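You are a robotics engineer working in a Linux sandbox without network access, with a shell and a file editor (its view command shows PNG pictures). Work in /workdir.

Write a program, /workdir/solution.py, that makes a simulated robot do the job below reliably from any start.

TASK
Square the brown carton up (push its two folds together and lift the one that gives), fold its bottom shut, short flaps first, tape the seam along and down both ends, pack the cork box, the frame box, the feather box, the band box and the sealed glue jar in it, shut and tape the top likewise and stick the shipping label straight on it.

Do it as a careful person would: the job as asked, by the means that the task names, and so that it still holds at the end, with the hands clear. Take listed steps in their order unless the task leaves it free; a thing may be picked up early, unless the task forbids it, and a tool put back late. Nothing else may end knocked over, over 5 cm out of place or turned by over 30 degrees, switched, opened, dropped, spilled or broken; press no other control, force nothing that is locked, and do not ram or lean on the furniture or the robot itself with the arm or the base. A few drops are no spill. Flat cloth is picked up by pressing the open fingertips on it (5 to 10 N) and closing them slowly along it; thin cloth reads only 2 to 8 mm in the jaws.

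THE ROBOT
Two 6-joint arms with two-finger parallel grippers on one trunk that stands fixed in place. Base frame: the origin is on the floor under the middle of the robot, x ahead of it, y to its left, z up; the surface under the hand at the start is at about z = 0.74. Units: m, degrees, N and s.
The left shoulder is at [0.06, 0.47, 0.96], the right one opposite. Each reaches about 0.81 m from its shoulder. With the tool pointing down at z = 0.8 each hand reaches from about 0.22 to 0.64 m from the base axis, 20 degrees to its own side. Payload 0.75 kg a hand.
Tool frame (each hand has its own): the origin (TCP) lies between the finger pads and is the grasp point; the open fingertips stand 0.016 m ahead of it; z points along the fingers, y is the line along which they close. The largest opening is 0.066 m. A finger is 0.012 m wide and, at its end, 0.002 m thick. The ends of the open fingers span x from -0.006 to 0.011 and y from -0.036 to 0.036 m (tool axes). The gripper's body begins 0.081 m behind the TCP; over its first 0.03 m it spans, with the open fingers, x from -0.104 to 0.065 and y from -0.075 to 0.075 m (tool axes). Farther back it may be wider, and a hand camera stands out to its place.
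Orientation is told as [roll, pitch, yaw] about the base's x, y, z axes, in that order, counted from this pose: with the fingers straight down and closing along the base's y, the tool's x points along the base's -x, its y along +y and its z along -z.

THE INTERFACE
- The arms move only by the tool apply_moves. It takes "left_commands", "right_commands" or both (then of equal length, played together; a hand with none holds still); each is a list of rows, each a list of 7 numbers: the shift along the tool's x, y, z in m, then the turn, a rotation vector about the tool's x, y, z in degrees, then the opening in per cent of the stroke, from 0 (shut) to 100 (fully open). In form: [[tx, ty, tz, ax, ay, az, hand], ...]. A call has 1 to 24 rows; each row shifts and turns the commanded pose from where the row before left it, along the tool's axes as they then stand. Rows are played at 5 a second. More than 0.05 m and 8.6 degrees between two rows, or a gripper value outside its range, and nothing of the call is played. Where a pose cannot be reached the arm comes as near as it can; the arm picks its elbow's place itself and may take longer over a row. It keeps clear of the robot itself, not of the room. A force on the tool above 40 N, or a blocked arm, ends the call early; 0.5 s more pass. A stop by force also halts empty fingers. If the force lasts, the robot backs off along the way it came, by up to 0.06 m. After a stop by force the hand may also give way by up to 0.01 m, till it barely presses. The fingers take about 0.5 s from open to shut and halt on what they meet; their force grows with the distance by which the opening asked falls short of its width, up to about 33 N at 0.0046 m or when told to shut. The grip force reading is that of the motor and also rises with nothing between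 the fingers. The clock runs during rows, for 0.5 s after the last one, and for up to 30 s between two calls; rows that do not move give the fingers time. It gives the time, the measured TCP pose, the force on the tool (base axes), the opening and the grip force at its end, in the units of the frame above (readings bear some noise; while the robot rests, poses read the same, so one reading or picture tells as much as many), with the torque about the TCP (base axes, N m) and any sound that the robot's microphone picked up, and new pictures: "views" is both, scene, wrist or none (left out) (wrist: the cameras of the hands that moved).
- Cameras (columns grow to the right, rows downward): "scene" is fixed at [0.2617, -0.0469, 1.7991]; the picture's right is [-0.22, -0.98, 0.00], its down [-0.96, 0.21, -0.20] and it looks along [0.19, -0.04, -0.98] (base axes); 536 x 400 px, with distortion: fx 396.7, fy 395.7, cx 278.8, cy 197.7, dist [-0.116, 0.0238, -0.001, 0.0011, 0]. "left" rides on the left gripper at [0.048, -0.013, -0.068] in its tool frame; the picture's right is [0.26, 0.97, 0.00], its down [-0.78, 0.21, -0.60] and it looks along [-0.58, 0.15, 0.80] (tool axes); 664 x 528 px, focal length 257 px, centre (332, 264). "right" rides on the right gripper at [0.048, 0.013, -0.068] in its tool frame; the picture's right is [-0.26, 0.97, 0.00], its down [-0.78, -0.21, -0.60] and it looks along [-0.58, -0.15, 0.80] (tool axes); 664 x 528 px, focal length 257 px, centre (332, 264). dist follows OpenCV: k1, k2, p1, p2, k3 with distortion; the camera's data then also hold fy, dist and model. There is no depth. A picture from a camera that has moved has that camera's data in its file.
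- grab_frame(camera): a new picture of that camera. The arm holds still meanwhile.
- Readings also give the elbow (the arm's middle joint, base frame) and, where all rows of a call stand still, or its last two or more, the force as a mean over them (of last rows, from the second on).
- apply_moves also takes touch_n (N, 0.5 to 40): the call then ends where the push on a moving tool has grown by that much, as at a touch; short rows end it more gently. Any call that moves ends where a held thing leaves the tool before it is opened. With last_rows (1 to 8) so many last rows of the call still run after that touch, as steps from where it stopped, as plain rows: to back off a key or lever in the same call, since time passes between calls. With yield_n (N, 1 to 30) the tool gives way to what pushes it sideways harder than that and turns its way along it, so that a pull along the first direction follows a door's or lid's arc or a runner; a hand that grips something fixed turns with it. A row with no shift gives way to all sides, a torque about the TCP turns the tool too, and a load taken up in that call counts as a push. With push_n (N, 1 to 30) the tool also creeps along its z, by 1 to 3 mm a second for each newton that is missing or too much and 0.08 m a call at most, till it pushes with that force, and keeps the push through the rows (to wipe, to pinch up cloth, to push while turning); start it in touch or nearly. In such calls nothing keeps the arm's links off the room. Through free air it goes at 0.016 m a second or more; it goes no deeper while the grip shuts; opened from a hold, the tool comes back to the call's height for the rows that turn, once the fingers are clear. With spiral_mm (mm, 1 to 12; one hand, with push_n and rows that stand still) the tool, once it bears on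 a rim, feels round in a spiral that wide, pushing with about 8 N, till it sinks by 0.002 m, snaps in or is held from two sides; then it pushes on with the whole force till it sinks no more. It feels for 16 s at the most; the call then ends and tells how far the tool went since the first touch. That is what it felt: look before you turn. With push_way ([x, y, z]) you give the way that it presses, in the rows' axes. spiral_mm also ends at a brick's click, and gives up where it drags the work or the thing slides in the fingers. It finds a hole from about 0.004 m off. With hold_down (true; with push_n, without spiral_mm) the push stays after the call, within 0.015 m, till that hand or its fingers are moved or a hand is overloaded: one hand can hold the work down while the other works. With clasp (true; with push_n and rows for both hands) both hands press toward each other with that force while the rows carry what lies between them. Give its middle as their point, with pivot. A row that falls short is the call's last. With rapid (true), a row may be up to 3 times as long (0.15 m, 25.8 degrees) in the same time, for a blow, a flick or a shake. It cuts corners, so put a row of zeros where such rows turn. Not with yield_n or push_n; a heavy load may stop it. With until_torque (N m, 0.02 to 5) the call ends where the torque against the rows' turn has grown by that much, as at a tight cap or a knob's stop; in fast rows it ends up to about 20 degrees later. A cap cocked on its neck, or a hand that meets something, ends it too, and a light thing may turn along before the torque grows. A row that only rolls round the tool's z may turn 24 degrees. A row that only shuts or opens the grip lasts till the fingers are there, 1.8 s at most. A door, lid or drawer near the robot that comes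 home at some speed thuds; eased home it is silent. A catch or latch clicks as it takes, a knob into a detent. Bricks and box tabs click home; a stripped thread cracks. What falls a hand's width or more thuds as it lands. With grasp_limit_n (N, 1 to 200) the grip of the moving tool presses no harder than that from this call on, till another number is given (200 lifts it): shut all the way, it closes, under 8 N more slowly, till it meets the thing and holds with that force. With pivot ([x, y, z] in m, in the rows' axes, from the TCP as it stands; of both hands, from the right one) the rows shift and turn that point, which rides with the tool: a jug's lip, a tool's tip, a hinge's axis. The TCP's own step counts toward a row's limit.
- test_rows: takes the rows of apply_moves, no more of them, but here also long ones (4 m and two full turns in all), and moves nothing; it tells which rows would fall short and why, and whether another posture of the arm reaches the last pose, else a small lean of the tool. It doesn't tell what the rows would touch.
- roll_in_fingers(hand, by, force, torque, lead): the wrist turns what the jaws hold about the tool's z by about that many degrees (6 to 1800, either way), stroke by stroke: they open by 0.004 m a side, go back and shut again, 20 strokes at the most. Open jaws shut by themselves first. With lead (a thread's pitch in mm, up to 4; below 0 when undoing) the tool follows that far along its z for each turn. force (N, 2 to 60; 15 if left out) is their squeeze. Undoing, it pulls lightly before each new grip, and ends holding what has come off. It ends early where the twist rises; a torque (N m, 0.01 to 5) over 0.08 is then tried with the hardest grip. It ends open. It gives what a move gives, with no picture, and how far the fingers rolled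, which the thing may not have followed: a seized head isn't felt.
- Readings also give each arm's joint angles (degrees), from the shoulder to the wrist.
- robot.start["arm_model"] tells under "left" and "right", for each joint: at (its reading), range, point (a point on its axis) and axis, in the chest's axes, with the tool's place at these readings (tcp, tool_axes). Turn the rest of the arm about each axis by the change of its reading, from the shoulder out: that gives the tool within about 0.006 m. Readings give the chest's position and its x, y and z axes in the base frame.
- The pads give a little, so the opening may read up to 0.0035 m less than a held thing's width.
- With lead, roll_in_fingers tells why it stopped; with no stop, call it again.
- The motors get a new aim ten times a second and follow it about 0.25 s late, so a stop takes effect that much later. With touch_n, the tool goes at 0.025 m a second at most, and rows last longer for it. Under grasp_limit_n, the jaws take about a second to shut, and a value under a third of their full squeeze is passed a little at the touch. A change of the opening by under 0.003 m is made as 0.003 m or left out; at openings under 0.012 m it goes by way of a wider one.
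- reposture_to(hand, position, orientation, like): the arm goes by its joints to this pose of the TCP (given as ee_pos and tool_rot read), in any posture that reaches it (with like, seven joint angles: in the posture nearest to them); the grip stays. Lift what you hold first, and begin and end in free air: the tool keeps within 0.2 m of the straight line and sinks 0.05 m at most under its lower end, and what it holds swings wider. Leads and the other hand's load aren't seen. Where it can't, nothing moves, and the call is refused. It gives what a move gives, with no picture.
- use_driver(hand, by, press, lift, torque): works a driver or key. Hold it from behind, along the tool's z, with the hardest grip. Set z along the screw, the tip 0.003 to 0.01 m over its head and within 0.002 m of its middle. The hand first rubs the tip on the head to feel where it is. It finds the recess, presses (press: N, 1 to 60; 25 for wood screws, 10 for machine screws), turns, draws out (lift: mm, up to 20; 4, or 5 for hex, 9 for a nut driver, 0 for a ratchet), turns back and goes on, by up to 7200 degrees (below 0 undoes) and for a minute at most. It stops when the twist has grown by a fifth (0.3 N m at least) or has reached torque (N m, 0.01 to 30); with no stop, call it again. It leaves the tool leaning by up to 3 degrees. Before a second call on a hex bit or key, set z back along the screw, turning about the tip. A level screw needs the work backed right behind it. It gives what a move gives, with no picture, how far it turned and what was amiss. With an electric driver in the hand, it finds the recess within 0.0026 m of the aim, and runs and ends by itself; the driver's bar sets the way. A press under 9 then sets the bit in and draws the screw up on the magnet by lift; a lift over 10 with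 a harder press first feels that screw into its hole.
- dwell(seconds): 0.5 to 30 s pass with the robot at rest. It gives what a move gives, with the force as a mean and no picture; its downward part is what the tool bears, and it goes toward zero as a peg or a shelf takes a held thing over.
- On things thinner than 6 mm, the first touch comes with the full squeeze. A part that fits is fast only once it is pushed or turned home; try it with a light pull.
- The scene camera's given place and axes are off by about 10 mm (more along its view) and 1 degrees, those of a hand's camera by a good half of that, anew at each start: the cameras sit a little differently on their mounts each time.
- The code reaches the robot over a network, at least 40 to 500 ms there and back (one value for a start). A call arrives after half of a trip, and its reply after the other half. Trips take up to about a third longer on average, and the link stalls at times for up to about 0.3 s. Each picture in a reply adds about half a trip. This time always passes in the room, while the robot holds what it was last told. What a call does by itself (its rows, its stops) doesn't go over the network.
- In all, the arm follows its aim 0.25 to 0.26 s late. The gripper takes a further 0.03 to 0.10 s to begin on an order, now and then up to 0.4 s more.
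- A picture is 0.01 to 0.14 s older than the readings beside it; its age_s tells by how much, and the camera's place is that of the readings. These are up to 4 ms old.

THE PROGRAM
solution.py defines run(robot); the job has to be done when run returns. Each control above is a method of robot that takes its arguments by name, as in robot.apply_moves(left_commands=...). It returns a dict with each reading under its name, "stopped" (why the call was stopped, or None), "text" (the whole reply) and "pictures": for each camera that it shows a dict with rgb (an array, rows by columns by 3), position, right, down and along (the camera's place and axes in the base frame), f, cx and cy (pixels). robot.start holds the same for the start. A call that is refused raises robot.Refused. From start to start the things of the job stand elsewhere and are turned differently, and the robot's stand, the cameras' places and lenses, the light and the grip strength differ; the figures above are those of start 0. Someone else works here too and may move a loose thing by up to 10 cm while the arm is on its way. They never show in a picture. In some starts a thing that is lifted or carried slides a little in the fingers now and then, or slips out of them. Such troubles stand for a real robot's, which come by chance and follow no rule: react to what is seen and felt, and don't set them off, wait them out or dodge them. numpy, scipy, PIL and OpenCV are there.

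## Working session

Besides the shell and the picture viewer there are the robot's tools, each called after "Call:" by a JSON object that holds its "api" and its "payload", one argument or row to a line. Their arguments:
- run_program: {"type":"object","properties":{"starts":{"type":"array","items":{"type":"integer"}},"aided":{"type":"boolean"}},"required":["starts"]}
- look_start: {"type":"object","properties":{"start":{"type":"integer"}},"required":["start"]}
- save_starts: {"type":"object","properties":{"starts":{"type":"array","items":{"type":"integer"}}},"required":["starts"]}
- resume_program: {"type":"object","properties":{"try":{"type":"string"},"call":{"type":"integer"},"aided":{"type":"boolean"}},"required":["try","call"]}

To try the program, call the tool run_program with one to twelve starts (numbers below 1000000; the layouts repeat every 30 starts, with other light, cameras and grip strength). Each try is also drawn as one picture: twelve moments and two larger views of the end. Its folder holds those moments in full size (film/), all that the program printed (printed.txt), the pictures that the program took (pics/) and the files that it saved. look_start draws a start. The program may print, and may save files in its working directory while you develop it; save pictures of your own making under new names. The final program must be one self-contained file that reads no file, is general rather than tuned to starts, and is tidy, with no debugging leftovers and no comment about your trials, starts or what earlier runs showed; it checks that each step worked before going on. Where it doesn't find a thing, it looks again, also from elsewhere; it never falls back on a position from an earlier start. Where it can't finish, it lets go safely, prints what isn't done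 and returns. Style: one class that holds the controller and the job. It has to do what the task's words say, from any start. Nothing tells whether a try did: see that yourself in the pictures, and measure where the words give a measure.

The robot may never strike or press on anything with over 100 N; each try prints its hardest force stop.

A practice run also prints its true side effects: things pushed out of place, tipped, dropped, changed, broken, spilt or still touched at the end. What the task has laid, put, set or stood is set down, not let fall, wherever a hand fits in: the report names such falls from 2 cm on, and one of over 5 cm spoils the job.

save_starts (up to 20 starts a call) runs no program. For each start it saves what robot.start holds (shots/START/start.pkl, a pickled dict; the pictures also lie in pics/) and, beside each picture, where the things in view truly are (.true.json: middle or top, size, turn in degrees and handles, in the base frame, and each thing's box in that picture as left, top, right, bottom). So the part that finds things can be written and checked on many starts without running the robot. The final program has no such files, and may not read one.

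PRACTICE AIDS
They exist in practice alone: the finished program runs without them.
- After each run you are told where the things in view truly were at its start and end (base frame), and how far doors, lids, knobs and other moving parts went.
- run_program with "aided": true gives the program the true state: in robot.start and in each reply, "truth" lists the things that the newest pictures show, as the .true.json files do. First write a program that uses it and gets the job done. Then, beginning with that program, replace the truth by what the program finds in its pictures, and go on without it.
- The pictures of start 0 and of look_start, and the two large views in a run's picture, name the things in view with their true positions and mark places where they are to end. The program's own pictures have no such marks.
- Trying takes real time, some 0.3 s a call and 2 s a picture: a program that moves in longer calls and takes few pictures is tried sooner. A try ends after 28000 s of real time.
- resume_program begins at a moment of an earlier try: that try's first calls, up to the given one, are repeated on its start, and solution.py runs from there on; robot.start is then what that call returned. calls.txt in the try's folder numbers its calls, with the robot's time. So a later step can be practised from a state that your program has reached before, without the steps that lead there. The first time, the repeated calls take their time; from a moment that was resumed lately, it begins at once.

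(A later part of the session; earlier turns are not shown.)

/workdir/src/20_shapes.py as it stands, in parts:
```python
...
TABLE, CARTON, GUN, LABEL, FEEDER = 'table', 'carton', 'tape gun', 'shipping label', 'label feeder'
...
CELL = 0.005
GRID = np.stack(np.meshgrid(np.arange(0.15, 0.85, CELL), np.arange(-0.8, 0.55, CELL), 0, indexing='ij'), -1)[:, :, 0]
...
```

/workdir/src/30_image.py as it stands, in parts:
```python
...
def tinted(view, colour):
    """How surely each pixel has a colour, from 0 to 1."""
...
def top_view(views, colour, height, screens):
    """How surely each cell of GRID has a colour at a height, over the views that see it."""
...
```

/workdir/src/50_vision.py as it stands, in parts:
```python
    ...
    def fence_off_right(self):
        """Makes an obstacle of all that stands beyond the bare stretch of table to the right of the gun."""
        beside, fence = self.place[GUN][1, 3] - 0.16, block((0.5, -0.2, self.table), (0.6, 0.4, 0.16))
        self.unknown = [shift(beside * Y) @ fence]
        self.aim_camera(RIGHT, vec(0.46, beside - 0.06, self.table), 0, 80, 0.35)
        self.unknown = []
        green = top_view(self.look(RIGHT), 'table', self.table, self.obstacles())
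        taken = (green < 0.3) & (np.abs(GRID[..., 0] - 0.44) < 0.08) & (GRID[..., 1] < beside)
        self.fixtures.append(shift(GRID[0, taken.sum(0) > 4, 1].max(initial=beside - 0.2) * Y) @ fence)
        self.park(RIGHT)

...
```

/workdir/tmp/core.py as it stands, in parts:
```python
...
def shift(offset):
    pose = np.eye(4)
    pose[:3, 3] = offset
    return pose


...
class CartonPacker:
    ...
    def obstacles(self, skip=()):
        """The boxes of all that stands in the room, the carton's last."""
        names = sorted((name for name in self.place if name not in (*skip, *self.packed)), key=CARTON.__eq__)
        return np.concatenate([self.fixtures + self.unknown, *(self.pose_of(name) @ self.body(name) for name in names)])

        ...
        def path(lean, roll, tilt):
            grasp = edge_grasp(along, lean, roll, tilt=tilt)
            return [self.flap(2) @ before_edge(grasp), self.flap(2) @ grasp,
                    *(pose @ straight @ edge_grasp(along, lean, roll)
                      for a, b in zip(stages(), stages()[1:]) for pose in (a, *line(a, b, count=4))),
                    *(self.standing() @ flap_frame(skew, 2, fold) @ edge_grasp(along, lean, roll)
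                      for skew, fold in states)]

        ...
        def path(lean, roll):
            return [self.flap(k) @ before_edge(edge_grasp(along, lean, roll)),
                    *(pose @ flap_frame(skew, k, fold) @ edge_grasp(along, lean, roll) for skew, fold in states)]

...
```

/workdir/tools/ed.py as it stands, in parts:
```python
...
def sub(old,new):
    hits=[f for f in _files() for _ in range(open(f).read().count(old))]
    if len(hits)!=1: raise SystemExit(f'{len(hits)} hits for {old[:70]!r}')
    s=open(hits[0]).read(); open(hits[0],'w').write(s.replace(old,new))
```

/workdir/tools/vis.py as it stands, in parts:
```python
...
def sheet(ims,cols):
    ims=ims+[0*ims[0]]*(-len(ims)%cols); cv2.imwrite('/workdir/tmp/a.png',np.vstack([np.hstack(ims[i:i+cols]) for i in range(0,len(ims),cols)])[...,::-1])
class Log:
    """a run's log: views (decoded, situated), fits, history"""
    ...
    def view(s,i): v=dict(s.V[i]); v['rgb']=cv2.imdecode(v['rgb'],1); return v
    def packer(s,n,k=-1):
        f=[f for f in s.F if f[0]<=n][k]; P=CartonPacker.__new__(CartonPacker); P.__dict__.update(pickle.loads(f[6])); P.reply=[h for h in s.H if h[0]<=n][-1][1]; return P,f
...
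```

```bash
cd /workdir && cat src/60_goods.py src/90_run.py
```

```text
    # ------------------------------------------------------------------ carrying things

    def pick(self, hand, name, grasp, width, limit=14):
        """Takes a thing up with the tool at `grasp` in its frame; False if it is no longer where it was."""
        self.move(hand, raised(self.place[name] @ grasp, 0.07), STROKE)
        if self.see(name, (hand, 'scene')) > 0.015:
            return False
        self.go(hand, raised(self.place[name] @ grasp, 0.04), 0.008)
        self.trim(hand)
        if self.see(name, (hand,)) > 0.015:
            return False
        self.go(hand, raised(self.place[name] @ grasp, 0.033), 0.004)
        self.go(hand, self.place[name] @ grasp, 0.006)
        self.grip(hand, 0, grasp_limit_n=limit)
        if abs(self.gap(hand) + 0.001 - width) > 0.005:
            self.grip(hand, STROKE, grasp_limit_n=200)
            self.go_by(hand, 0.07 * Z)
            return False
        self.held[hand] = name, np.linalg.inv(grasp)
        if name != GUN:
            self.go_by(hand, 0.06 * Z, 0.01)
        return True

    def check_grip(self, hand, *cameras):
        """Sees how a thing has slid between the pads; tells whether it was seen there."""
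        name, grip = self.held[hand]
        views = self.look(*cameras or [hand])
        if self.has_lost(hand):
            raise RuntimeError(f'the {name} slipped out of the fingers')
        tool, share = self.tool(hand), 0.0
        slide, droops, slips = (0.004, (0, -6, -12, 6), GUN_SLIPS) if name == GUN else (0.01, (0,), (0,))
        for k, slip in enumerate(slips):
            for droop in droops if k == 0 or share < 0.55 else ():
                found = self.fit(name, views, tool @ turn(Y, droop) @ grip @ shift(slip),
                                 (slide, 0.0005, slide, 0.5, 10, 0.5), tool)
                if found[0] > share + 0.03 * bool(k):
                    share, pose, _ = found
        if share > 0.4:
            self.held[hand] = name, np.linalg.solve(tool, pose)
        self.trace('grip %.2f %s' % (share, (between(grip, self.held[hand][1]) * np.repeat([1e3, 1], 3)).round()), name)
        return share > 0.4

    def holding_at(self, hand, pose):
        """The tool pose that brings the held thing to a pose."""
        return pose @ np.linalg.inv(self.held[hand][1])

    def let_go(self, hand, opening=STROKE):
        name = self.held[hand][0]
        self.place[name] = self.pose_of(name)
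        del self.held[hand]
        self.grip(hand, opening, grasp_limit_n=200)

    def put(self, hand, pose):
        """Sets the held thing down on the table."""
        self.move(hand, self.holding_at(hand, raised(pose, 0.06)))
        self.check_grip(hand, 'scene', hand)
        self.lower(hand, pose)

    def lower(self, hand, pose):
        name = self.held[hand][0]
        self.go(hand, self.holding_at(hand, raised(pose, 0.018)), 0.01)
        self.trim(hand)
        self.go(hand, self.holding_at(hand, pose), 0.005)
        self.let_go(hand)
        self.place[name] = pose
        self.go_by(hand, 0.07 * Z, 0.015)
        self.see(name, (hand, 'scene'))

    def plan_carry(self, hand, name, poses, costs):
        """The cheapest way for a hand to bring one of the goods to one of the poses.

        Gives the cost, the tool's pose on the thing before and after the fingers square it, its width and the pose.
        """
        size, options = SIZES[name], []
        yaws = range(0, 360, 20) if name == JAR else range(0, 360, 90 if size[0] < 0.061 else 180)
        for yaw, slope, (lean, twist) in itertools.product(yaws, (90, 80, 70, 60, 50, 42),
                                                           ((0, 0), (13, 0), (-13, 0), (0, 18), (0, -18))):
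            width = size[0] if yaw % 180 == 90 else size[1]
            if not (lean or twist) or width < 0.056 and name != JAR:
                tip = (0.008 + 0.0004 * abs(lean) - size[2] / 2) * Z + 0.01 * cos(slope) * heading(yaw)
                grasp = tip_at(tip, pointing(yaw, slope))
                options.append((0.05 * abs(80 - slope) + 3 * (width > 0.058) + 80 * width * bool(lean or twist),
                                turn(heading(yaw), lean) @ turn(Z, twist) @ grasp, grasp, width))
        margins = np.minimum(self.margins(hand, self.place[name] @ [option[1] for option in options], [name]), 9)
        ranked = [(cost - min(margin, 8 * margin - 28), *rest)
                  for margin, (cost, *rest) in zip(margins, options) if margin > -1]
        best = (np.inf, None, None, None, None)
        for cost, taking, grasp, width in sorted(ranked, key=first)[:4] if len(poses) else ():
            paths = np.stack([raised(poses @ grasp, height) for height in np.linspace(0, 0.07, 4)], 1)
            k, margin = self.choose(hand, paths, costs, STROKE, [name], enough=9)
            if margin > 2:
                best = min(best, (cost + costs[k] - margin, taking, grasp, width, poses[k]), key=first)
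        return best

    def free_places(self, name, spot, keep_out=(), within=1.0):
        """The poses in which one of the goods could stand on the table, and what each costs."""
        cells = GRID[::4, ::4].reshape(-1, 3)
        cells = cells[(norm(cells[:, :2] - spot) < within) & (cells[:, 0] < 0.62)]
        rest = (self.table + SIZES[name][2] / 2) * Z
        boxes = np.array([*self.obstacles([name]), *keep_out, self.place[LABEL] @ block(0.01 * X, (0.19, 0.15, 0.2)),
                          self.place[GUN] @ block((-0.2, 0.0315, 0), (0.3, 0.115, 0.2))])
        poses, costs = [], []
        for yaw in range(0, 360, 30):
            points = cells[:, None] + rest + wireframe(turn(Z, yaw) @ self.body(name))
            room = np.min([distance(points, box[None]).min((1, 2)) for box in boxes], 0)
            inside = (points[..., 0].min(1) > self.edges[0]) & (points[..., 1].max(1) < self.edges[1])
            for cell, spare in zip(cells[inside & (room > 0.008)], room[inside & (room > 0.008)]):
                poses.append(shift(cell + rest) @ turn(Z, yaw))
                costs.append(40 * norm(cell[:2] - spot) + 150 * max(cell[0] - 0.54, 0) - 250 * min(spare, 0.03))
        return np.reshape(poses, (-1, 4, 4)), np.array(costs)

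    def ferry(self, name, spot, keep_out, onward=None):
        """Moves one of the goods to the free place nearest to a spot; tells whether there was a way.

        With `onward` grasps, it has to be a place from which the right hand can take it with one of them.
        """
        for _ in range(4):
            poses, costs = self.free_places(name, spot, keep_out, 1 if onward is None else 0.16)
            if onward is not None:
                suited = self.margins(RIGHT, poses[:, None] @ onward[::len(onward) // 2], [name, LEFT]).max(1) > 9
                poses, costs = poses[suited], costs[suited]
            plans = {hand: self.plan_carry(hand, name, poses, costs) for hand in HANDS}
            hand = min(plans, key=lambda hand: plans[hand][0])
            _, taking, grasp, width, pose = plans[hand]
            if grasp is None:
                return False
            self.park(OTHER[hand])
            if self.pick(hand, name, taking, width):
                self.held[hand] = name, np.linalg.inv(grasp)
                self.put(hand, pose)
                return True
        raise RuntimeError(f'the {name} cannot be picked up')

    def put_aside(self, hand):
        """Sets one of the goods down on the nearest free place."""
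        name = self.held[hand][0]
        poses, costs = self.free_places(name, self.place[name][:2, 3])
        paths = np.stack([self.holding_at(hand, raised(poses, height)) for height in (0, 0.03, 0.06)], 1)
        self.put(hand, poses[self.choose(hand, paths, costs, STROKE, enough=12)[0]])

    def lay_flat(self, name):
        """Tips the gun or a box that has fallen on its long edge over; from any other side the fingers can turn it."""
        def stroke(way, azimuth, slope):
            return [tip_at(top + way * ahead * normal + up * Z, pointing(azimuth, slope))
                    for ahead, up in ((-0.045, 0.05), (-0.045, -0.028), (0.035, 0))]

        for _ in range(2):
            pose, normal = self.place[name], self.place[name][:3, 2]
            if name == GUN and abs(normal[2]) < 0.5:
                top = apply(pose, ROLL) + ROLL_RADIUS * Z
            elif name in (CORKS, FEATHERS) and abs(pose[2, 1]) > 0.7 and not self.in_carton(name):
                top = pose[:3, 3] + SIZES[name][1] / 2 * Z
            else:
                return
            hand, inward = LEFT if top[1] > 0 else RIGHT, normal[:2] @ unit((0.5, -0.1) - top[:2])
            over, beside, beyond = stroke(*self.best(
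                hand, itertools.product((-1, 1), range(-90, 91, 30), (85, 70, 55)), stroke,
                lambda way, azimuth, slope: -8 * way * inward - 0.1 * slope, opening=0, skip=[name]))
            self.move(hand, over, 0)
            self.go(hand, beside, 0.015)
            self.go(hand, beyond, 0.005)
            self.go_by(hand, 0.07 * Z)
            self.park(hand)
            self.seek_fallen(name)

    def in_the_way(self, boxes, room=0.0):
        return [name for name in GOODS if name not in self.packed
                and distance(wireframe(self.place[name] @ self.body(name)), np.array(boxes)).min() < room]

    def hand_room(self, pose, opening):
        """Boxes round those parts of a hand that come low enough to meet the goods."""
        spheres = hand_spheres(opening)
        return [block(centre, [2 * radius + 0.02] * 3) for centre, radius
                in zip(apply(pose, spheres[:, :3]), spheres[:, 3]) if centre[2] - radius < self.table + 0.05]

    def make_room(self, boxes):
        """Moves the goods that stand in the boxes aside."""
        for _ in range(8):
            self.park(*HANDS)
            self.review()
            names = sorted(self.in_the_way(boxes), key=lambda name: -self.place[name][1, 3])
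            if not any(self.ferry(name, SIDING, boxes) for name in names):
                break
        if self.in_the_way(boxes, -0.02):
            raise RuntimeError('there is no room to work on the table')


    # ------------------------------------------------------------------ the job

    def release_carton(self, hand):
        """Lowers the carton to the table, unless the other hand still has it, and lets go of its flap."""
        pose = self.pose_of(CARTON)
        if not self.clamped(OTHER[hand]):
            self.go_by(hand, self.resting(pose)[:3, 3] - pose[:3, 3], 0.005)
            self.place[CARTON] = self.resting(pose)
        self.leave_flap(hand)

    def clear_hand(self, hand):
        """Sets down what a hand holds and takes it off the work."""
        if self.has_lost(hand):
            name, _ = self.held.pop(hand)
            if name != CARTON:
                self.fallen[name] = self.tool(hand)
                del self.place[name]
            self.grip(hand, 0.03, grasp_limit_n=200)
            self.go_by(hand, np.clip(self.table + 0.1 - self.tool(hand)[2, 3], 0, 0.06) * Z)
        elif self.clamped(hand) and self.held.get(hand, (CARTON,))[0] == CARTON:
            self.release_carton(hand)
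        elif hand == RIGHT and self.holds(GUN) and GUN in self.fallen:
            self.leave_gun(self.pose_of(GUN))
        self.withdraw(hand)
        name = self.held.get(hand, (None,))[0]
        if name == GUN:
            self.put_gun_back()
        elif name in GOODS:
            self.put_aside(hand)
        self.park(hand)

    def let_go_safely(self):
        """Clears both hands, an empty one first, however often that is interrupted."""
        waiting = sorted(HANDS, key=self.held.__contains__)
        for hand in waiting * 3:
            if hand in waiting:
                try:
                    self.forget_aims()
                    self.clear_hand(hand)
                    waiting.remove(hand)
                except (RuntimeError, self.robot.Refused) as trouble:
                    print(f'While clearing the {hand} hand: {trouble}.')

    def take_stock(self):
        """Finds out how a mishap has left the carton and the loose things."""
        pose, expected = self.place[CARTON], self.bends[[0, 1, 3]]
        spread, shapes = LYING, [(skew, 0, 0) for skew in (55, 90, 20)]
        if self.upright():
            self.place[CARTON] = self.standing(pose[:2, 3], bearing(pose[:3, 0]))
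        if abs(expected[0] - 90) < 7:
            spread = STANDING if self.upright() else LYING
            shapes = [(90, 53, 53), (90, -12, 53), (90, -12, -12), (90, 90, 90), (75, -12, -12), (105, -12, -12)]
        if not self.find(CARTON, self.look('scene'), spread):
            views = self.look_around()
            for shape in (expected, *shapes, expected):
                self.bends[[0, 1, 3]] = shape
                if self.find(CARTON, views, spread):
                    break
            else:
                raise RuntimeError('the carton is not to be seen')
        for name in self.fallen.keys() - self.packed:
            self.seek_fallen(name)
            self.lay_flat(name)
        self.review()
        if self.upright() and self.bends[[1, 3]].min() < 70:
            self.see_long_flaps()

    def attempt(self, step, tries=5):
        """Does a step; after a mishap the hands let go, the table is looked over and the step is taken up again."""
        for k in range(1, tries + 1):
            try:
                if k > 1 and CARTON in self.place:
                    self.take_stock()
                return step()
            except (RuntimeError, self.robot.Refused) as trouble:
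                print(f'Mishap: {trouble}.')
                self.trace('MISHAP')
                self.let_go_safely()
                if k == tries:
                    raise

    def steps(self):
        return [('find the things', self.survey), ('open the carton', self.open_carton),
                ('square the carton up', self.square_walls), ('fold the short bottom flaps', self.fold_short_flaps),
                ('shut and tape the bottom', self.seal), ('turn the carton over', self.turn_over),
                *((f'pack the {name}', functools.partial(self.pack, name)) for name in SLOTS),
                ('fold the short top flaps', self.fold_short_flaps), ('shut and tape the top', self.seal),
                ('lay the label on', self.lay_label), ('rub the label down', self.rub_label)]

    def run(self):
        steps = self.steps()
        for k, (_, step) in enumerate(steps):
            try:
                self.attempt(step)
            except (RuntimeError, self.robot.Refused) as trouble:
                print(f'Gave up, because {trouble}. Not done: {", ".join(what for what, _ in steps[k:])}.')
                return
        print('The carton is packed, taped and labelled.')


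def run(robot):
    CartonPacker(robot).run()
```

```bash
cd /workdir && sed -n '/def gun_twist/,$p' src/74_shut.py | head -290
```

```text
    def gun_twist(self, pose, limit, enough):
        """The least turn of the lying gun about its handle with which the right wrist can hold it."""
        def twisted(angle):
            return shift(GUN_GRASP[:3, 3]) @ turn(Z, angle) @ shift(-GUN_GRASP[:3, 3])

        def path(angle):
            return [raised(pose @ twisted(angle) @ GUN_GRASP, height) for height in (0, 0.04, 0.08)]

        return twisted(*self.best(RIGHT, zip(range(-limit, limit + 1, 3)), path, lambda angle: 0.6 * abs(angle),
                                  opening=STROKE, skip=(GUN, TABLE), enough=enough))

    def slide_gun(self):
        """Takes a fallen gun from above by its handle and slides it back to where it lay."""
        def on_handle(pose, swing, slope, roll):
            spot = (*apply(pose, HANDLE)[:2], self.table + 0.024)
            return shift(spot) @ pointing(bearing(pose[:3, 0]) + swing, slope, roll)

        def path(swing, *hold):
            ends = on_handle(here, 0, *hold), on_handle(self.gun_rest, 0, *hold)
            return [on_handle(here, swing, *hold), *line(*ends, count=24)]

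        here = self.place[GUN]
        grasp, *way = path(*self.best(RIGHT, itertools.product((0, 15, -15), range(45, 106, 15), (0, 180)), path,
                                      lambda swing, slope, roll: 0.2 * abs(swing) + 0.05 * abs(slope - 80),
                                      opening=STROKE, skip=(GUN, TABLE)))
        if self.pick(RIGHT, GUN, np.linalg.solve(here, grasp), 0.022, 200):
            self.held[RIGHT] = GUN, np.linalg.solve(way[0], here)
            self.play({RIGHT: way})
            self.leave_gun(self.pose_of(GUN))

    def leave_gun(self, pose):
        self.let_go(RIGHT)
        self.place[GUN] = pose
        self.go_by(RIGHT, 0.1 * Z)
        self.see(GUN, ('scene', RIGHT))

    def right_gun(self):
        """Lifts a fallen gun lightly by the end of its handle, so that it hangs, and lays it down right side up."""
        def lifting(lean, slope, roll):
            level = pointing(bearing(here[:3, 0]), 90, roll)
            grasp = (shift(apply(here, HANDLE_END) - 0.003 * Z) @ turn(here[:3, 0], lean)
                     @ pointing(bearing(here[:3, 0]), slope, roll))
            return [grasp, raised(grasp, 0.1), shift((0.46, -0.44, self.table + 0.32)) @ level]

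        def laying(angle):
            point = apply(target @ shift(NOSE) @ turn(Y, angle), HANDLE_END - NOSE)
            return shift(point) @ pointing(GUN_YAW, 80, hold[2] + 180 * (here[2, 2] < 0))

        here, target = self.place[GUN], shift((*GUN_SPOT, self.table + RESTING[GUN])) @ turn(Z, GUN_YAW)
        hold = self.best(RIGHT, itertools.product(range(-30, 31, 10), range(45, 136, 15), (0, 180)), lifting,
                         lambda lean, slope, roll: 0.3 * abs(lean) + 0.05 * abs(slope - 80),
                         opening=STROKE, skip=[GUN])
        grasp, *way = lifting(*hold)
        if not self.pick(RIGHT, GUN, np.linalg.solve(here, grasp), 0.022 + 0.0003 * abs(hold[0]), 8):
            return
        for pose in way:
            self.go(RIGHT, pose, 0.012, 4)
        self.held[RIGHT] = GUN, axes(Z, way[-1][:3, :3].T @ here[:3, 1]) @ turn(Y, -90) @ shift(-HANDLE_END)
        self.trace('hang', GUN)
        self.move(RIGHT, raised(laying(90), 0.04))
        self.go(RIGHT, laying(90), 0.008)
        self.play({RIGHT: [laying(angle) for angle in np.linspace(88, 0, 40)]})
        self.leave_gun(target)

    def ready_gun(self):
        """Sees to it that the gun lies as the right hand can take it."""
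        for _ in range(7):
            root = self.place[GUN] @ shift(GUN_GRASP[:3, 3])
            grasps = root @ turn(Z, np.arange(-15, 16, 3)) @ pointing(0, 50, 180)
            if GUN not in self.fallen or root[2, 2] > 0.9 and self.margins(RIGHT, grasps, (GUN, TABLE)).max() > 5:
                return
            astray = norm(apply(self.place[GUN], HANDLE) - apply(self.gun_rest, HANDLE)) > 0.04
            if root[2, 3] < self.table + 0.05 and (astray or root[:3, 0] @ self.gun_rest[:3, 0] < cos(15)):
                self.slide_gun()
            else:
                self.right_gun()
        raise RuntimeError('the tape gun lies out of reach')

    def take_gun(self):
        """Takes the gun up with its nose on the table at first: held level, its weight twists it in the fingers."""
        def rise(swing, drag):
            poses = [lying @ shift(NOSE - drag * part * X) @ turn(Z, swing * part) @ turn(Y, 40 * part)
                     @ shift(-NOSE) @ GUN_GRASP for part in np.linspace(0, 1, 14)]
            return poses + line(poses[-1], raised(poses[-1], 0.05), count=5)

        for _ in range(5):
            if self.pick(RIGHT, GUN, self.gun_twist(self.place[GUN], 24, 8) @ GUN_GRASP, 0.022, 200):
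                break
        else:
            raise RuntimeError('the tape gun cannot be picked up')
        if self.gun_rest is None:
            self.gun_rest = self.place[GUN]
        self.fallen.pop(GUN, None)
        self.held[RIGHT] = GUN, np.linalg.inv(GUN_GRASP)
        lying = self.goal(RIGHT) @ np.linalg.inv(GUN_GRASP)
        way = self.best(RIGHT, itertools.product((0, 12, -12, 24, -24), (0.04, 0.1)), lambda *way: rise(*way)[3:],
                        lambda swing, drag: 0.1 * abs(swing) + 30 * drag, skip=[TABLE])
        self.play({RIGHT: rise(*way)})

    def put_gun_back(self):
        """Lays the gun where it was; if it droops in the fingers, the table levels it."""
        pose = self.gun_rest @ self.gun_twist(self.gun_rest, 18, 14)
        self.move(RIGHT, raised(pose @ GUN_GRASP, 0.1))
        self.check_grip(RIGHT, 'scene', RIGHT)
        slid = (np.linalg.inv(self.held[RIGHT][1]) - GUN_GRASP)[:3, 3]
        self.held[RIGHT] = GUN, np.linalg.inv(shift(slid) @ GUN_GRASP)
        self.lower(RIGHT, pose)
        self.gun_rest = None

    def roller_at(self, along, height, lean):
        """The tool pose that has the roller over the seam, at a height above the shut end."""
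        gun = shift((along, 0, FACE + height)) @ turn(Y, 90 + lean) @ turn(X, -90)
        return self.holding_at(RIGHT, self.place[CARTON] @ gun)

    def hold_top(self, along, across, azimuths, opening=0.0, slopes=(45, 55)):
        """The left hand bears on the shut carton, pointing the first of some ways if it can."""
        def pose(azimuth, slope):
            return self.place[CARTON] @ tip_at((along, across, FACE), pointing(azimuth, slope))

        target = pose(*self.best(LEFT, itertools.product(azimuths, slopes), lambda *hold: [pose(*hold)],
                                 lambda azimuth, slope: 0.2 * (abs(azimuth - azimuths[0]) + slope), opening=opening))
        self.move(LEFT, raised(target, 0.025 + opening / 2), opening)
        self.go(LEFT, target, 0.005)
        self.press(LEFT, -20 * Z)

    def press_tape(self, force):
        """Presses the roller on an end wall, harder till the tape is heard to take; tells whether it was."""
        self.sounds = []
        for gain in (1, 1.25, 1.5):
            if 'rip' not in self.sounds:
                self.press(RIGHT, gain * force, 10)
        return 'rip' in self.sounds

    def sight_gun(self):
        """Sees, looking along the seam, how the gun has swung in the fingers."""
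        self.check_grip(RIGHT, 'scene', LEFT)
        if norm(apply(self.held[RIGHT][1], GUN_GRASP[:3, 3])) > 0.015:
            raise RuntimeError('the tape gun has slid in the fingers')

    def tape_far_end(self):
        """Starts the strip on the far end wall and rolls it up to the edge."""
        for lean in (-5, 10, -15):
            self.move(RIGHT, self.roller_at(-ON_WALL - 0.025, 0.03, lean))
            self.sight_gun()
            self.see(CARTON)
            along = self.place[CARTON][:3, 0]
            self.touch(RIGHT, self.roller_at(-ON_WALL, -0.044, -15), along)
            self.trace('wall', GUN)
            if self.press_tape(12 * along):
                break
            self.go(RIGHT, self.roller_at(-ON_WALL - 0.025, -0.044, -15), 0.005, force=0 * Z)
        else:
            raise RuntimeError('the tape does not take on the end wall')
        self.go(RIGHT, self.roller_at(-ON_WALL, -0.002, -15), 0.003)
        self.go(RIGHT, self.roller_at(-ON_WALL, 0.004, -15), 0.0015, force=0 * Z)
        self.go(RIGHT, self.roller_at(-ON_WALL, 0.025, 0), 0.004)

    def tape_seam(self):
        """Rolls the strip along the seam; the left hand holds the flaps shut till the tape does."""
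        along, across = self.place[CARTON][:3, :2].T
        self.sounds = []
        for start, push in ((-0.097, 16), (-0.08, 20)):
            if 'rip' not in self.sounds:
                self.press(RIGHT, 0 * Z, 2)
                self.go(RIGHT, self.roller_at(start, 0.024, 6), 0.004)
                self.check_grip(RIGHT, 'scene', LEFT)
                for height in (0.02, ROLLER):
                    self.go(RIGHT, self.roller_at(start, height, 6), 0.004)
                self.press(RIGHT, -push * Z, 10)
                self.trace('top', GUN)
                self.go(RIGHT, self.roller_at(-0.04, ROLLER, 6), 0.005)
                self.trace('top', GUN)
        self.press(LEFT, 0 * Z)
        self.go_by(LEFT, 0.03 * (Z + along))
        self.go_by(LEFT, -0.2 * across)
        self.go(RIGHT, self.roller_at(0.08, ROLLER, 10), 0.006)
        self.hold_top(0, -0.066, (125, 140, 110))
        self.trace('edge')
        self.go(RIGHT, self.roller_at(0.101, ROLLER, 10), 0.003, force=-9 * Z)
        self.press(RIGHT, 0 * Z)

    def tape_near_end(self):
        """Rolls the strip down the near end wall and tips the gun to cut it."""
        along = self.place[CARTON][:3, 0]
        self.play({RIGHT: [self.roller_at(*place) for place in
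                           np.linspace((0.101, ROLLER + 0.002, 10), (ON_WALL + 0.012, ROLLER + 0.005, 61), 15)]})
        for height in (-0.016, -0.024):  # Any higher, the roller catches on the wall's edge.
            self.go(RIGHT, self.roller_at(ON_WALL + 0.008, height + 0.001, 61), 0.004, force=0 * Z)
            self.trim(RIGHT)
            self.go(RIGHT, self.roller_at(ON_WALL, height, 61), 0.003)
            self.press_tape(-10 * along)
            self.trace('near', GUN)
            self.go(RIGHT, self.roller_at(ON_WALL, -0.049, 61), 0.003)
            if self.lag(RIGHT)[2] < 0.01:
                break
        for lean in range(37, 15, -5):
            if self.sounds[-1:] != ['snap']:
                self.go(RIGHT, self.roller_at(ON_WALL, -0.049, lean), swing=3)
        self.go(RIGHT, shift(0.03 * along) @ self.goal(RIGHT), 0.015, force=0 * Z)
        self.go_by(RIGHT, 0.08 * Z)

    def lay_tape(self):
        self.tape_far_end()
        self.tape_seam()
        self.tape_near_end()
        self.strip_laid = True

    def taped_share(self, views, start, end):
        """The share of a stretch of the seam, carried on down the end walls, that is redder than the card beside it."""
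        along, across = np.meshgrid(np.arange(start, end, 0.002), np.outer((0.007, 0.012, 0.034, 0.039), (1, -1)))
        spots = np.stack([np.clip(along, -END, END), across, FACE - np.maximum(np.abs(along) - END, 0)], -1)
        outward = self.place[CARTON][:3, :3] @ (Z if start * end < 0 else np.sign(end) * X)
        points, votes = apply(self.place[CARTON], spots), [False]
        for view in views:
            seen = in_sight(view, points.reshape(-1, 3), self.obstacles([CARTON])).reshape(along.shape)
            seen &= unit(view['pose'][:3, 3] - points) @ outward > 0.35
            colours = cv2.blur(sample(hsv(view), project(view, points)), (3, 1))
            red, green, _ = np.moveaxis(cv2.cvtColor(colours, cv2.COLOR_HSV2RGB) + 0.01, -1, 0)
            redness = np.array([-colours[..., 0] / 2, np.log(red / green) / 0.09])
            votes += list((redness[:, :4] - redness[:, 4:]).mean(1).max(0)[seen.all(0)] > 1)
        return np.mean(votes)

    def inspect_tape(self):
        """Checks that the flaps stay shut and that the tape runs along the seam and down both ends."""
        views = self.view_ends()
        if not self.find(CARTON, views, STANDING):
            raise RuntimeError('the flaps do not stay shut')
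        stretches = ((-END - 0.034, -END - 0.008), (-END, END), (END + 0.008, END + 0.034))
        shares = [self.taped_share(views, *stretch) for stretch in stretches]
        self.trace('tape %s %s' % (np.round(shares, 2), self.bends.round()))
        self.bends[1:5] = 90
        if min(shares) < 0.6:
            raise RuntimeError('the tape does not run all the way')

    def seal(self):
        """Folds the long flaps down and tapes the seam."""
        if not self.strip_laid:
            self.ready_gun()
            if self.bends[[1, 3]].max() < 40 and self.bends[[2, 4]].min() < 80:
                self.fold_short_flaps()
            if self.bends[[1, 3]].min() < 40:
                self.fold_long_flaps()
            else:
                self.bends[1:5] = 90
                self.hold_top(0.055, 0, (180, 165, 150), STROKE)
            if not self.holds(GUN):
                self.take_gun()
            self.lay_tape()
            self.stand_back(LEFT)
            self.put_gun_back()
        self.strip_laid = False
        self.inspect_tape()
```

```bash
cd /workdir && ls runs | grep -E "^12[5-9]" ; ls exp | tail -20; cat src/dev.py | head -120
```

```text
125_start311
125_start317
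125_start330
125_start331
125_start332
125_start333
125_start334
125_start335
126_start311
127_start311
128_start311
129_start336
129_start337
129_start338
129_start339
129_start340
e49.py
e5.py
e50.py
e6.py
e7.py
e8.py
e9.py
edge.py
f1.py
f2.py
f3.py
g1.py
g2.py
gfit.py
gun1.py
gun2.py
lab1.py
main_gun.py
marks.py
tp.py

import pickle, time, traceback, zlib, resource
np.set_printoptions(precision=3, suppress=True, linewidth=200)
F = lambda v, k=1: ','.join('%.0f' % (x * k) for x in v)
TRUE = {CARTON: 'brown carton', GUN: 'red tape gun', JAR: 'sealed glue jar'}


class Spy:
    def __init__(s, robot):
        s.r, s.start, s.Refused, s.n, s.T, s.hist = robot, robot.start, robot.Refused, 0, {}, []

    def __getattr__(s, name):
        def call(**k):
            r = getattr(s.r, name)(**k); s.n += 1
            if r.get('truth'): s.T = {t['name']: t for t in r['truth']}
            s.hist.append((s.n, {a: b for a, b in r.items() if a != 'pictures'}, dict(s.P.aim), [f.name for f in traceback.extract_stack()][-8:]))
            x = [l[:160] for l in r['text'].split('\n') if not l.startswith(('time_s', 'left_', 'right_', 'chest', 'left joints allow', 'right joints allow', 'stops so far', 'heard: rip'))]
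            if x and name != 'grab_frame': print('  NOTE', s.n, *x)
            return r
        return call


class Dev(CartonPacker):
    sh = np.zeros(3); views = []; fits = []; marks = {}

    def true_carton(s):
        T = {k.replace('brown carton ', ''): t for k, t in s.robot.T.items() if 'brown carton' in k}
        a = [180 - t['now'] if k == 'back wall' else t['now'] for k, t in T.items() if 'wall' in k]
        if len(T) < 4 or not a: return None
        d, o = vec(cos(a[0]), 0, sin(a[0])), vec(sin(a[0]), 0, -cos(a[0])); A, P = [], []
        W = {'front': -.075 * d - .00175 * Z, 'back': .075 * d + .00175 * Z, 'left': -.105 * X - .00175 * o, 'right': .105 * X + .00175 * o}
        for k, t in T.items():
            w = k.split()
            if k == 'brown carton': A.append(W['front']); P.append(t['centre'])
            elif w[-1] == 'wall': A.append(W[w[0]]); P.append(t['centre'])
            elif w[-1] == 'flap': A.append(W[w[0]] + Y * (.0505 if w[0] in ('front', 'back') else .047) * (1 if w[1] == 'top' else -1)); P.append(t['pivot'])
        A, P = np.array(A), np.array(P); R = Rotation.align_vectors(P - P.mean(0), A - A.mean(0))[0].as_matrix()
        return P.mean(0) - R @ A.mean(0) + s.sh, R, a[0], ' '.join(k[0] + k.split()[1][0] + '%.0f' % t['now'] for k, t in sorted(T.items(), key=lambda x: x[0].split()[1:2]) if 'flap' in k and abs(t['now']) > 2)

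    def err(s, name):
        p = s.pose_of(name)
        if name == CARTON:
            t = s.true_carton()
            if not t: return '?'
            return f'at {F(t[0], 1e3)}/{bearing(t[1][:, 0]):.0f} nz{np.degrees(np.arcsin(t[1][2, 1])):.0f} err {F(p[:3, 3] - t[0], 1e3)}/{wrap(bearing(p[:3, 0]) - bearing(t[1][:, 0]), 180):.1f} sq {t[2]:.0f}({s.bends[0]:.0f}) {t[3]}'
        t = s.robot.T.get(TRUE.get(name, name))
        if not t: return '?'
        if name == LABEL: return f"yaw {t['yaw'] + 90:.0f}({bearing(p[:3, 0]):.1f}) off {F((vec(*t['centre']) + s.sh - p[:3, 3]) @ p[:3, :3], 1e3)} tilt{t['tilt']} {t['foot_top_z']}"
        return f"err {F(apply(p, vec(-.1405, .0495, 0) * (name == GUN)) - t['centre'] - s.sh, 1e3)}/{wrap(bearing(p[:3, 0]) - t['yaw'], 90) * (name != JAR):.0f}" + f" tilt{t['tilt']}" * bool(t['tilt'])

    def trace(s, tag='', name=CARTON):
        if not isinstance(s.robot, Spy): return
        if tag == 'MISHAP': import sys; tag += ' ' + ' '.join(f'{f.name}:{f.lineno}' for f in traceback.extract_tb(sys.exc_info()[2])[1:])
        if s.err(name) == '?' and 'truth' in s.robot.start: s.robot.grab_frame(camera='scene')
        print(' ', s.robot.n, tag, s.err(name), *[h[0] + ' e' + F(s.tool(h)[:3, 3] - s.goal(h)[:3, 3], 1e3) + ' F' + F(s.reply[h + '_ft_force']) for h in HANDS if abs(s.goal(h)[1, 3]) < .55])

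    def look(s, *c):
        V = super().look(*c)
        for v in V: v['id'] = len(s.views); s.views.append({**v, 'n': s.robot.n, 'rgb': cv2.imencode('.png', v['rgb'])[1], 'truth': s.robot.T})
        return V

    plan = {}

    def send(s, rows, **k):
        for h, (name, g) in list(s.held.items()):
            kind = 'gun' if name == GUN else 'good' if name in GOODS else name
            st = {f.name for f in traceback.extract_stack()}
            if kind in globals().get('DROP', '') and h in rows[0] and len(rows) > 4 and 'right_gun' not in st:
                low = [i for i, r in enumerate(rows) if .012 < apply(r[h] @ g, wireframe(s.body(name)))[:, 2].min() - s.table < .12 and i]
                if not low: continue
                rng = np.random.default_rng(int(abs(s.offset[LEFT][0]) * 1e6) + s.robot.n)
                s.plan[kind] = s.plan.get(kind, rng.integers(4 if name == GUN else 14)) - 1
                if s.plan[kind] == -1:
                    n = rng.choice(low); print('  DROP', s.robot.n, name, n, len(rows), F(rows[n][h][:3, 3], 1e3))
                    super().send(rows[:n]); s.opening[h] = s.gap(h) + .005; super().send((rows[n:] + rows[-1:] * 3)[:3] + [rows[min(n + 2, len(rows) - 1)]] * 2); s.opening[h] = 0
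                    super().send(rows[n + 3:n + 5] + [rows[min(n + 4, len(rows) - 1)]] * 3)
                    if s.has_lost(h): s.forget_aims(); raise RuntimeError('dropped ' + name)
                    rows = rows[n + 5:]
        super().send(rows, **k)

    def state(s): return pickle.dumps({k: v for k, v in s.__dict__.items() if k not in ('robot', 'reply')})

    def fit(s, name, views, *a, **k):
        r = super().fit(name, views, *a, **k); s.share = r[0]
        s.fits.append((s.robot.n, name, [v['id'] for v in views], a, k, r, s.state())); return r

    def see(s, name, *a, **k):
        n = len(s.fits); r = super().see(name, *a, **k)
        print(' ', s.robot.n, 'see', name[:5], 'sh%.2f x%d d%.0f' % (s.share, len(s.fits) - n, r * 1e3), s.err(name)); return r

    def survey(s):
        super().survey(); T = {k: t for v in s.views for k, t in v['truth'].items()}
        if T:
            s.sh = np.mean([s.place[n][:3, 3] - T[TRUE.get(n, n)]['centre'] for n in (*GOODS, LABEL)], 0); s.robot.T = T
            print('  sh', F(s.sh, 1e3), 'edges', s.edges, 'fence %.3f' % (s.fixtures[-1][1, 3] + .2), [t['centre'][1] for k, t in T.items() if 'skirt' in k], *[n[:3] + ' ' + s.err(n) for n in s.place if n != FEEDER])


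def run(robot):
    spy = Spy(robot); spy.P = P = Dev(spy); k0 = 0
    if globals().get('STATE'):
        k0, spy.n, st = pickle.loads(zlib.decompress(STATE)); P.__dict__.update(pickle.loads(st))
    try:
        if 'main' in globals(): k0 = k = main(P) or 99
        for k, (what, step) in list(enumerate(P.steps()))[k0:]:
            P.marks[k] = (k, spy.n, P.state())
            if k >= globals().get('STOP', 99): break
            print('STEP', k, what, 'call', spy.n, time.strftime('%X'), 'cpu %d' % time.process_time(), 'pics', len(P.views)); P.attempt(step) if globals().get('RETRY') else step()
        else: P.marks[k + 1] = (k + 1, spy.n, P.state()); print('ALL DONE', spy.n)
    except Exception as e:
        print('ERR', spy.n, repr(e)[:200], [f'{f.name}:{f.lineno}' for f in traceback.extract_tb(e.__traceback__)][1:])
    print('END', time.strftime('%X'), 'cpu %d' % time.process_time(), 'pics', len(P.views), 'MB', resource.getrusage(0).ru_maxrss >> 10, 'gripN', max(h[1].get('right_gripper_force', 0) for h in spy.hist)); pickle.dump(P.marks, open('marks.pkl', 'wb')); pickle.dump((P.views, P.fits, spy.hist), open('log.pkl', 'wb')); print(' ' * 2500)
```

```bash
cd /workdir && ls -la runs/12[6-9]*/log.pkl; cat > exp/fence.py <<'E'
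import sys; sys.path.insert(0,'/workdir/tools')
from vis import *
ims=[]
for run in ['129_start336','129_start337','129_start338','129_start339','129_start340']:
    L=Log(run)
    ns=[h[0] for h in L.H if 'fence_off_right' in h[3] and 'look' in h[3]]
    v=[L.view(i) for i,x in enumerate(L.V) if x['n']==ns[0]][0]
    P,f=L.packer(ns[0]+30)
    P.fixtures=P.fixtures[:-1]
    g=top_view([v],'table',P.table,P.obstacles())
    t=tinted(v,'table')
    sk=[t_['centre'] for x in L.V for k,t_ in x['truth'].items() if 'skirt' in k][:1]
    print(run,ns,P.place[GUN][:3,3],sk)
    a=cv2.resize(v['rgb'],(400,320)); b=cv2.resize(np.uint8(np.dstack([t]*3)*255),(400,320))
    c=cv2.resize(np.uint8(np.dstack([g[::-1,:int(.6/CELL)][:,::-1]]*3)*255),(400,320))
    ims+=[a,b,c]
sheet(ims,3)
E
python3 exp/fence.py
```

```text
-rw-r--r-- 1 agent agent 24556077 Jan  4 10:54 runs/126_start311/log.pkl
-rw-r--r-- 1 agent agent 31288015 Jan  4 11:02 runs/127_start311/log.pkl
-rw-r--r-- 1 agent agent 40540372 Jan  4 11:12 runs/128_start311/log.pkl
-rw-r--r-- 1 agent agent 38377681 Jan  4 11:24 runs/129_start336/log.pkl
-rw-r--r-- 1 agent agent 23437184 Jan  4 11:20 runs/129_start337/log.pkl
-rw-r--r-- 1 agent agent 70247826 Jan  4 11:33 runs/129_start338/log.pkl
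-rw-r--r-- 1 agent agent 57073286 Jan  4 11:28 runs/129_start339/log.pkl
-rw-r--r-- 1 agent agent 32857136 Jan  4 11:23 runs/129_start340/log.pklTraceback (most recent call last):
  File "/workdir/exp/fence.py", line 13, in <module>
    print(run,ns,P.place[GUN][:3,3],sk)
                 ~~~~~~~^^^^^
KeyError: 'tape gun'
```

View /workdir/tmp/a.png

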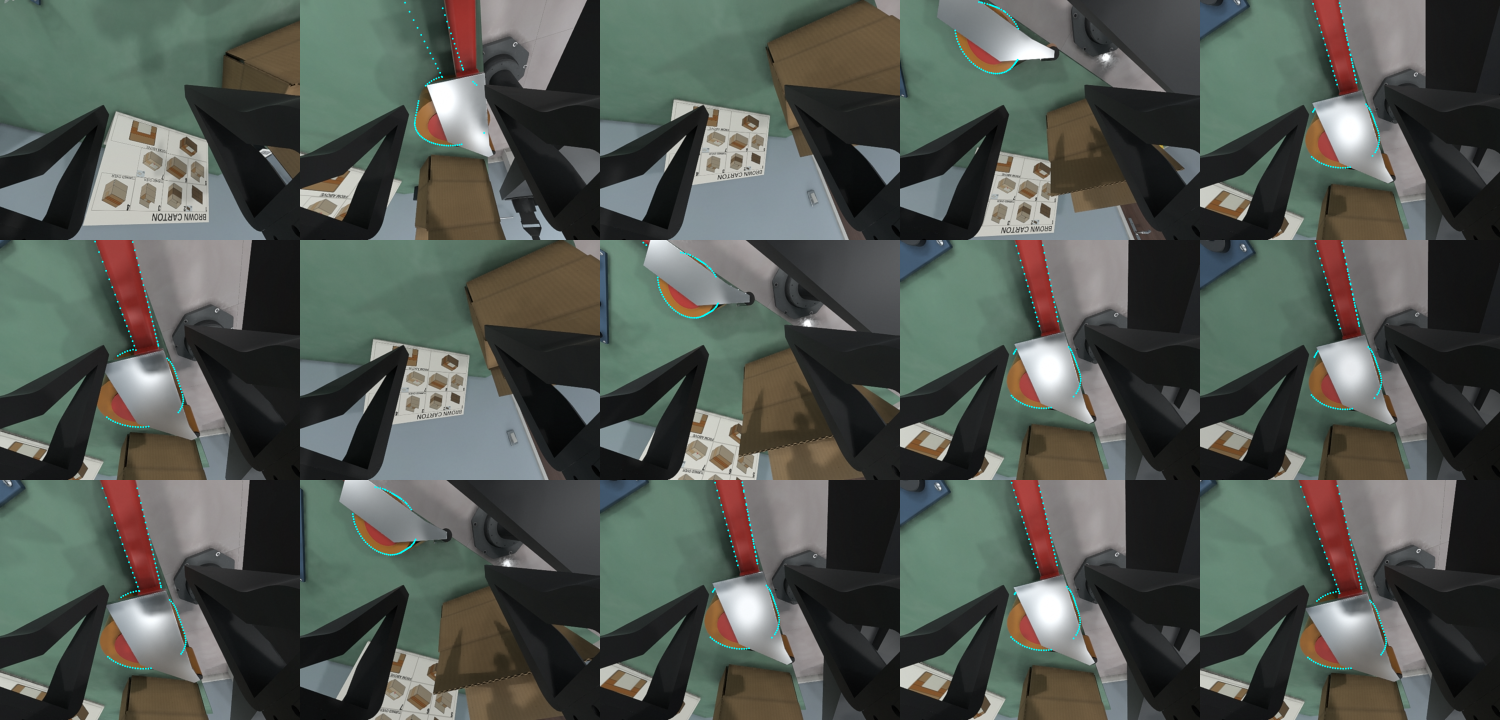

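```bash
cd /workdir && sed -i 's/P,f=L.packer(ns\[0\]+30)/P,f=L.packer(ns[0]);P.fixtures+=[0]/' exp/fence.py && python3 exp/fence.py
```

```text
129_start336 [62] [ 0.615 -0.701  0.766] [[0.355, -0.858, 0.781]]
129_start337 [62] [ 0.647 -0.408  0.772] [[0.585, -0.658, 0.781]]
129_start338 [62] [ 0.656 -0.664  0.762] [[0.535, -0.758, 0.781]]
129_start339 [62] [ 0.612 -0.443  0.767] [[0.535, -0.758, 0.781]]
129_start340 [64] [ 0.713 -0.617  0.768] [[0.4, -0.842, 0.781]]
```

View /workdir/tmp/a.png

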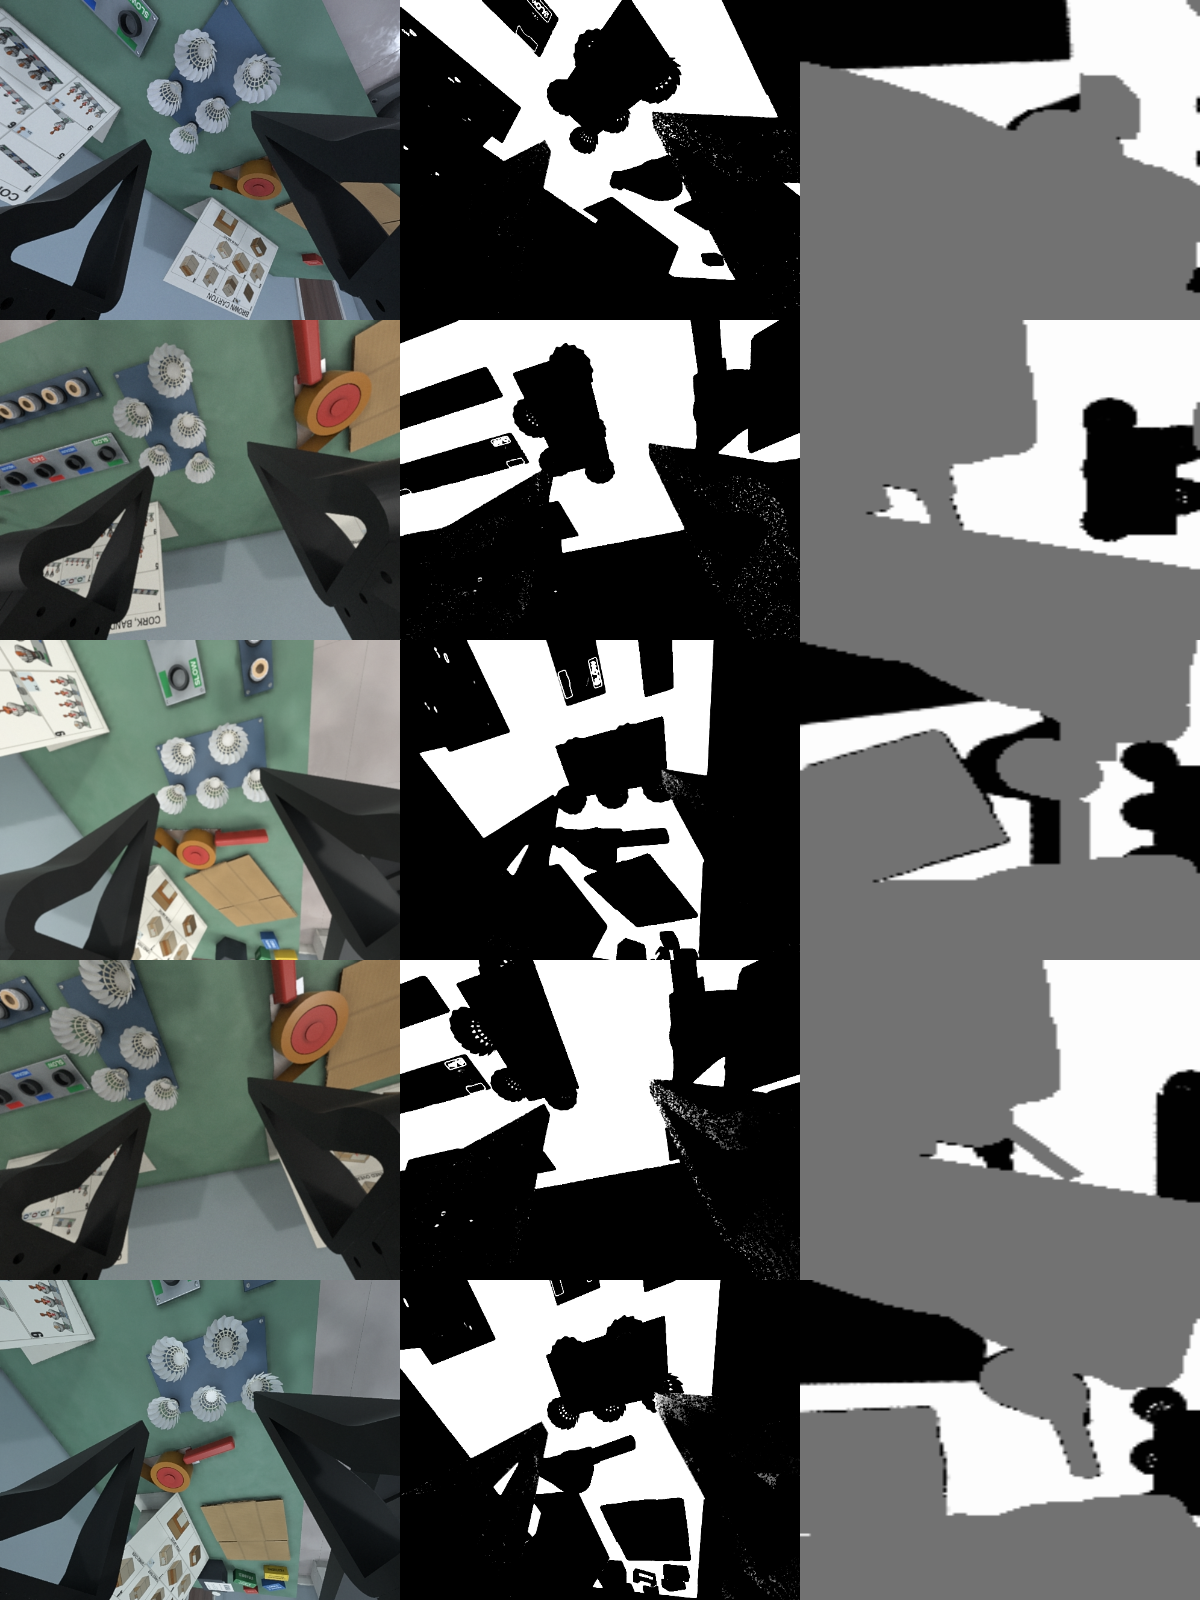

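```bash
cd /workdir && cat tools/ed.py | head -30; python3 - <<'E'
import sys; sys.path.insert(0,'tools')
from ed import *
sub("taken = (green < 0.3) & (np.abs(GRID[..., 0] - 0.44) < 0.08) & (GRID[..., 1] < beside)","taken = (green < 0.5) & (np.abs(GRID[..., 0] - 0.46) < 0.06) & (GRID[..., 1] < beside)")
sub("        self.fixtures.append(shift(GRID[0, taken.sum(0) > 4, 1].max(initial=beside - 0.2) * Y) @ fence)","        edge = GRID[0, taken.sum(0) > 4, 1].max(initial=min(beside, GRID[0, 0, 1]))\n        self.fixtures.append(shift(edge * Y) @ fence)")
E
cat tools/gl.sh; for s in 337 340; do echo == $s; tools/gl.sh 129_start$s | cut -c1-170 | head -50; done
```

```text
"""rep(file, name, text): replace a def (method or function) by name;  sub(file, old, new)"""
import re,glob
def _files(): return sorted(glob.glob('/workdir/src/[0-9]*.py'))+['/workdir/src/dev.py']*bool(glob.glob('/workdir/src/dev.py'))
def rep(name,text):
    for f in _files():
        s=open(f).read(); m=re.search(r'^( *)def %s\(.*\n(?:(?:\1 .*)?\n)*'%name,s,re.M)
        if m:
            tail=len(m[0])-len(m[0].rstrip('\n'))
            open(f,'w').write(s[:m.start()]+(text.strip('\n')+'\n'*tail if text else '')+s[m.end():]); return
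    raise SystemExit('no def '+name)
def sub(old,new):
    hits=[f for f in _files() for _ in range(open(f).read().count(old))]
    if len(hits)!=1: raise SystemExit(f'{len(hits)} hits for {old[:70]!r}')
    s=open(hits[0]).read(); open(hits[0],'w').write(s.replace(old,new))
#!/bin/bash
sed 's/ *$//' /workdir/runs/$1*/printed.txt | grep -E "CYCLE|DROP|MISHAP|^Mishap|^While|ERR|DONE|fence|hang|dinf" | grep -v "Mishap: dropped\|Mishap: a move ended early.*held thing" | sed 's/ at [0-9].*//; s/ play:.*//; s/  *[lr] e-*[0-9].*//; s/:[0-9]\{3,4\}//g' | cut -c1-130 | head -${2:-60}
== 337
  sh -4,0,3 edges [0.3  0.41] fence -0.630 [-0.742] car
CYCLE 0 63
  DROP 74 tape gun 1 30 515,-459,972
  77 MISHAP cycle move travel
Mishap: the right hand has no room to work.
  101 MISHAP cycle ready_gun slide_gun best ?
Mishap: the right hand has no room to work.
  123 MISHAP cycle ready_gun slide_gun best ?
ERR 125 RuntimeError('the right hand has no room to work') ['main', 'attempt', 'cycle', 'ready_gun', 'slide_gun', 'best']
== 340
  sh 3,-0,-1 edges [0.255 0.305] fence -0.780 [-0.758] car
CYCLE 0 65
  DROP 76 tape gun 49 50 527,-627,866
  81 MISHAP cycle put_gun_back move travel
Mishap: a move ended early (stopped in row 1 (right hand): the force on the tool passed its limit
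  139 MISHAP cycle ready_gun slide_gun pick grip
  190 MISHAP cycle move travel
ERR 196 RuntimeError('a move ended early (stopped in row 5 (right hand): the held thing left the tool; the commanded pose is now t
```

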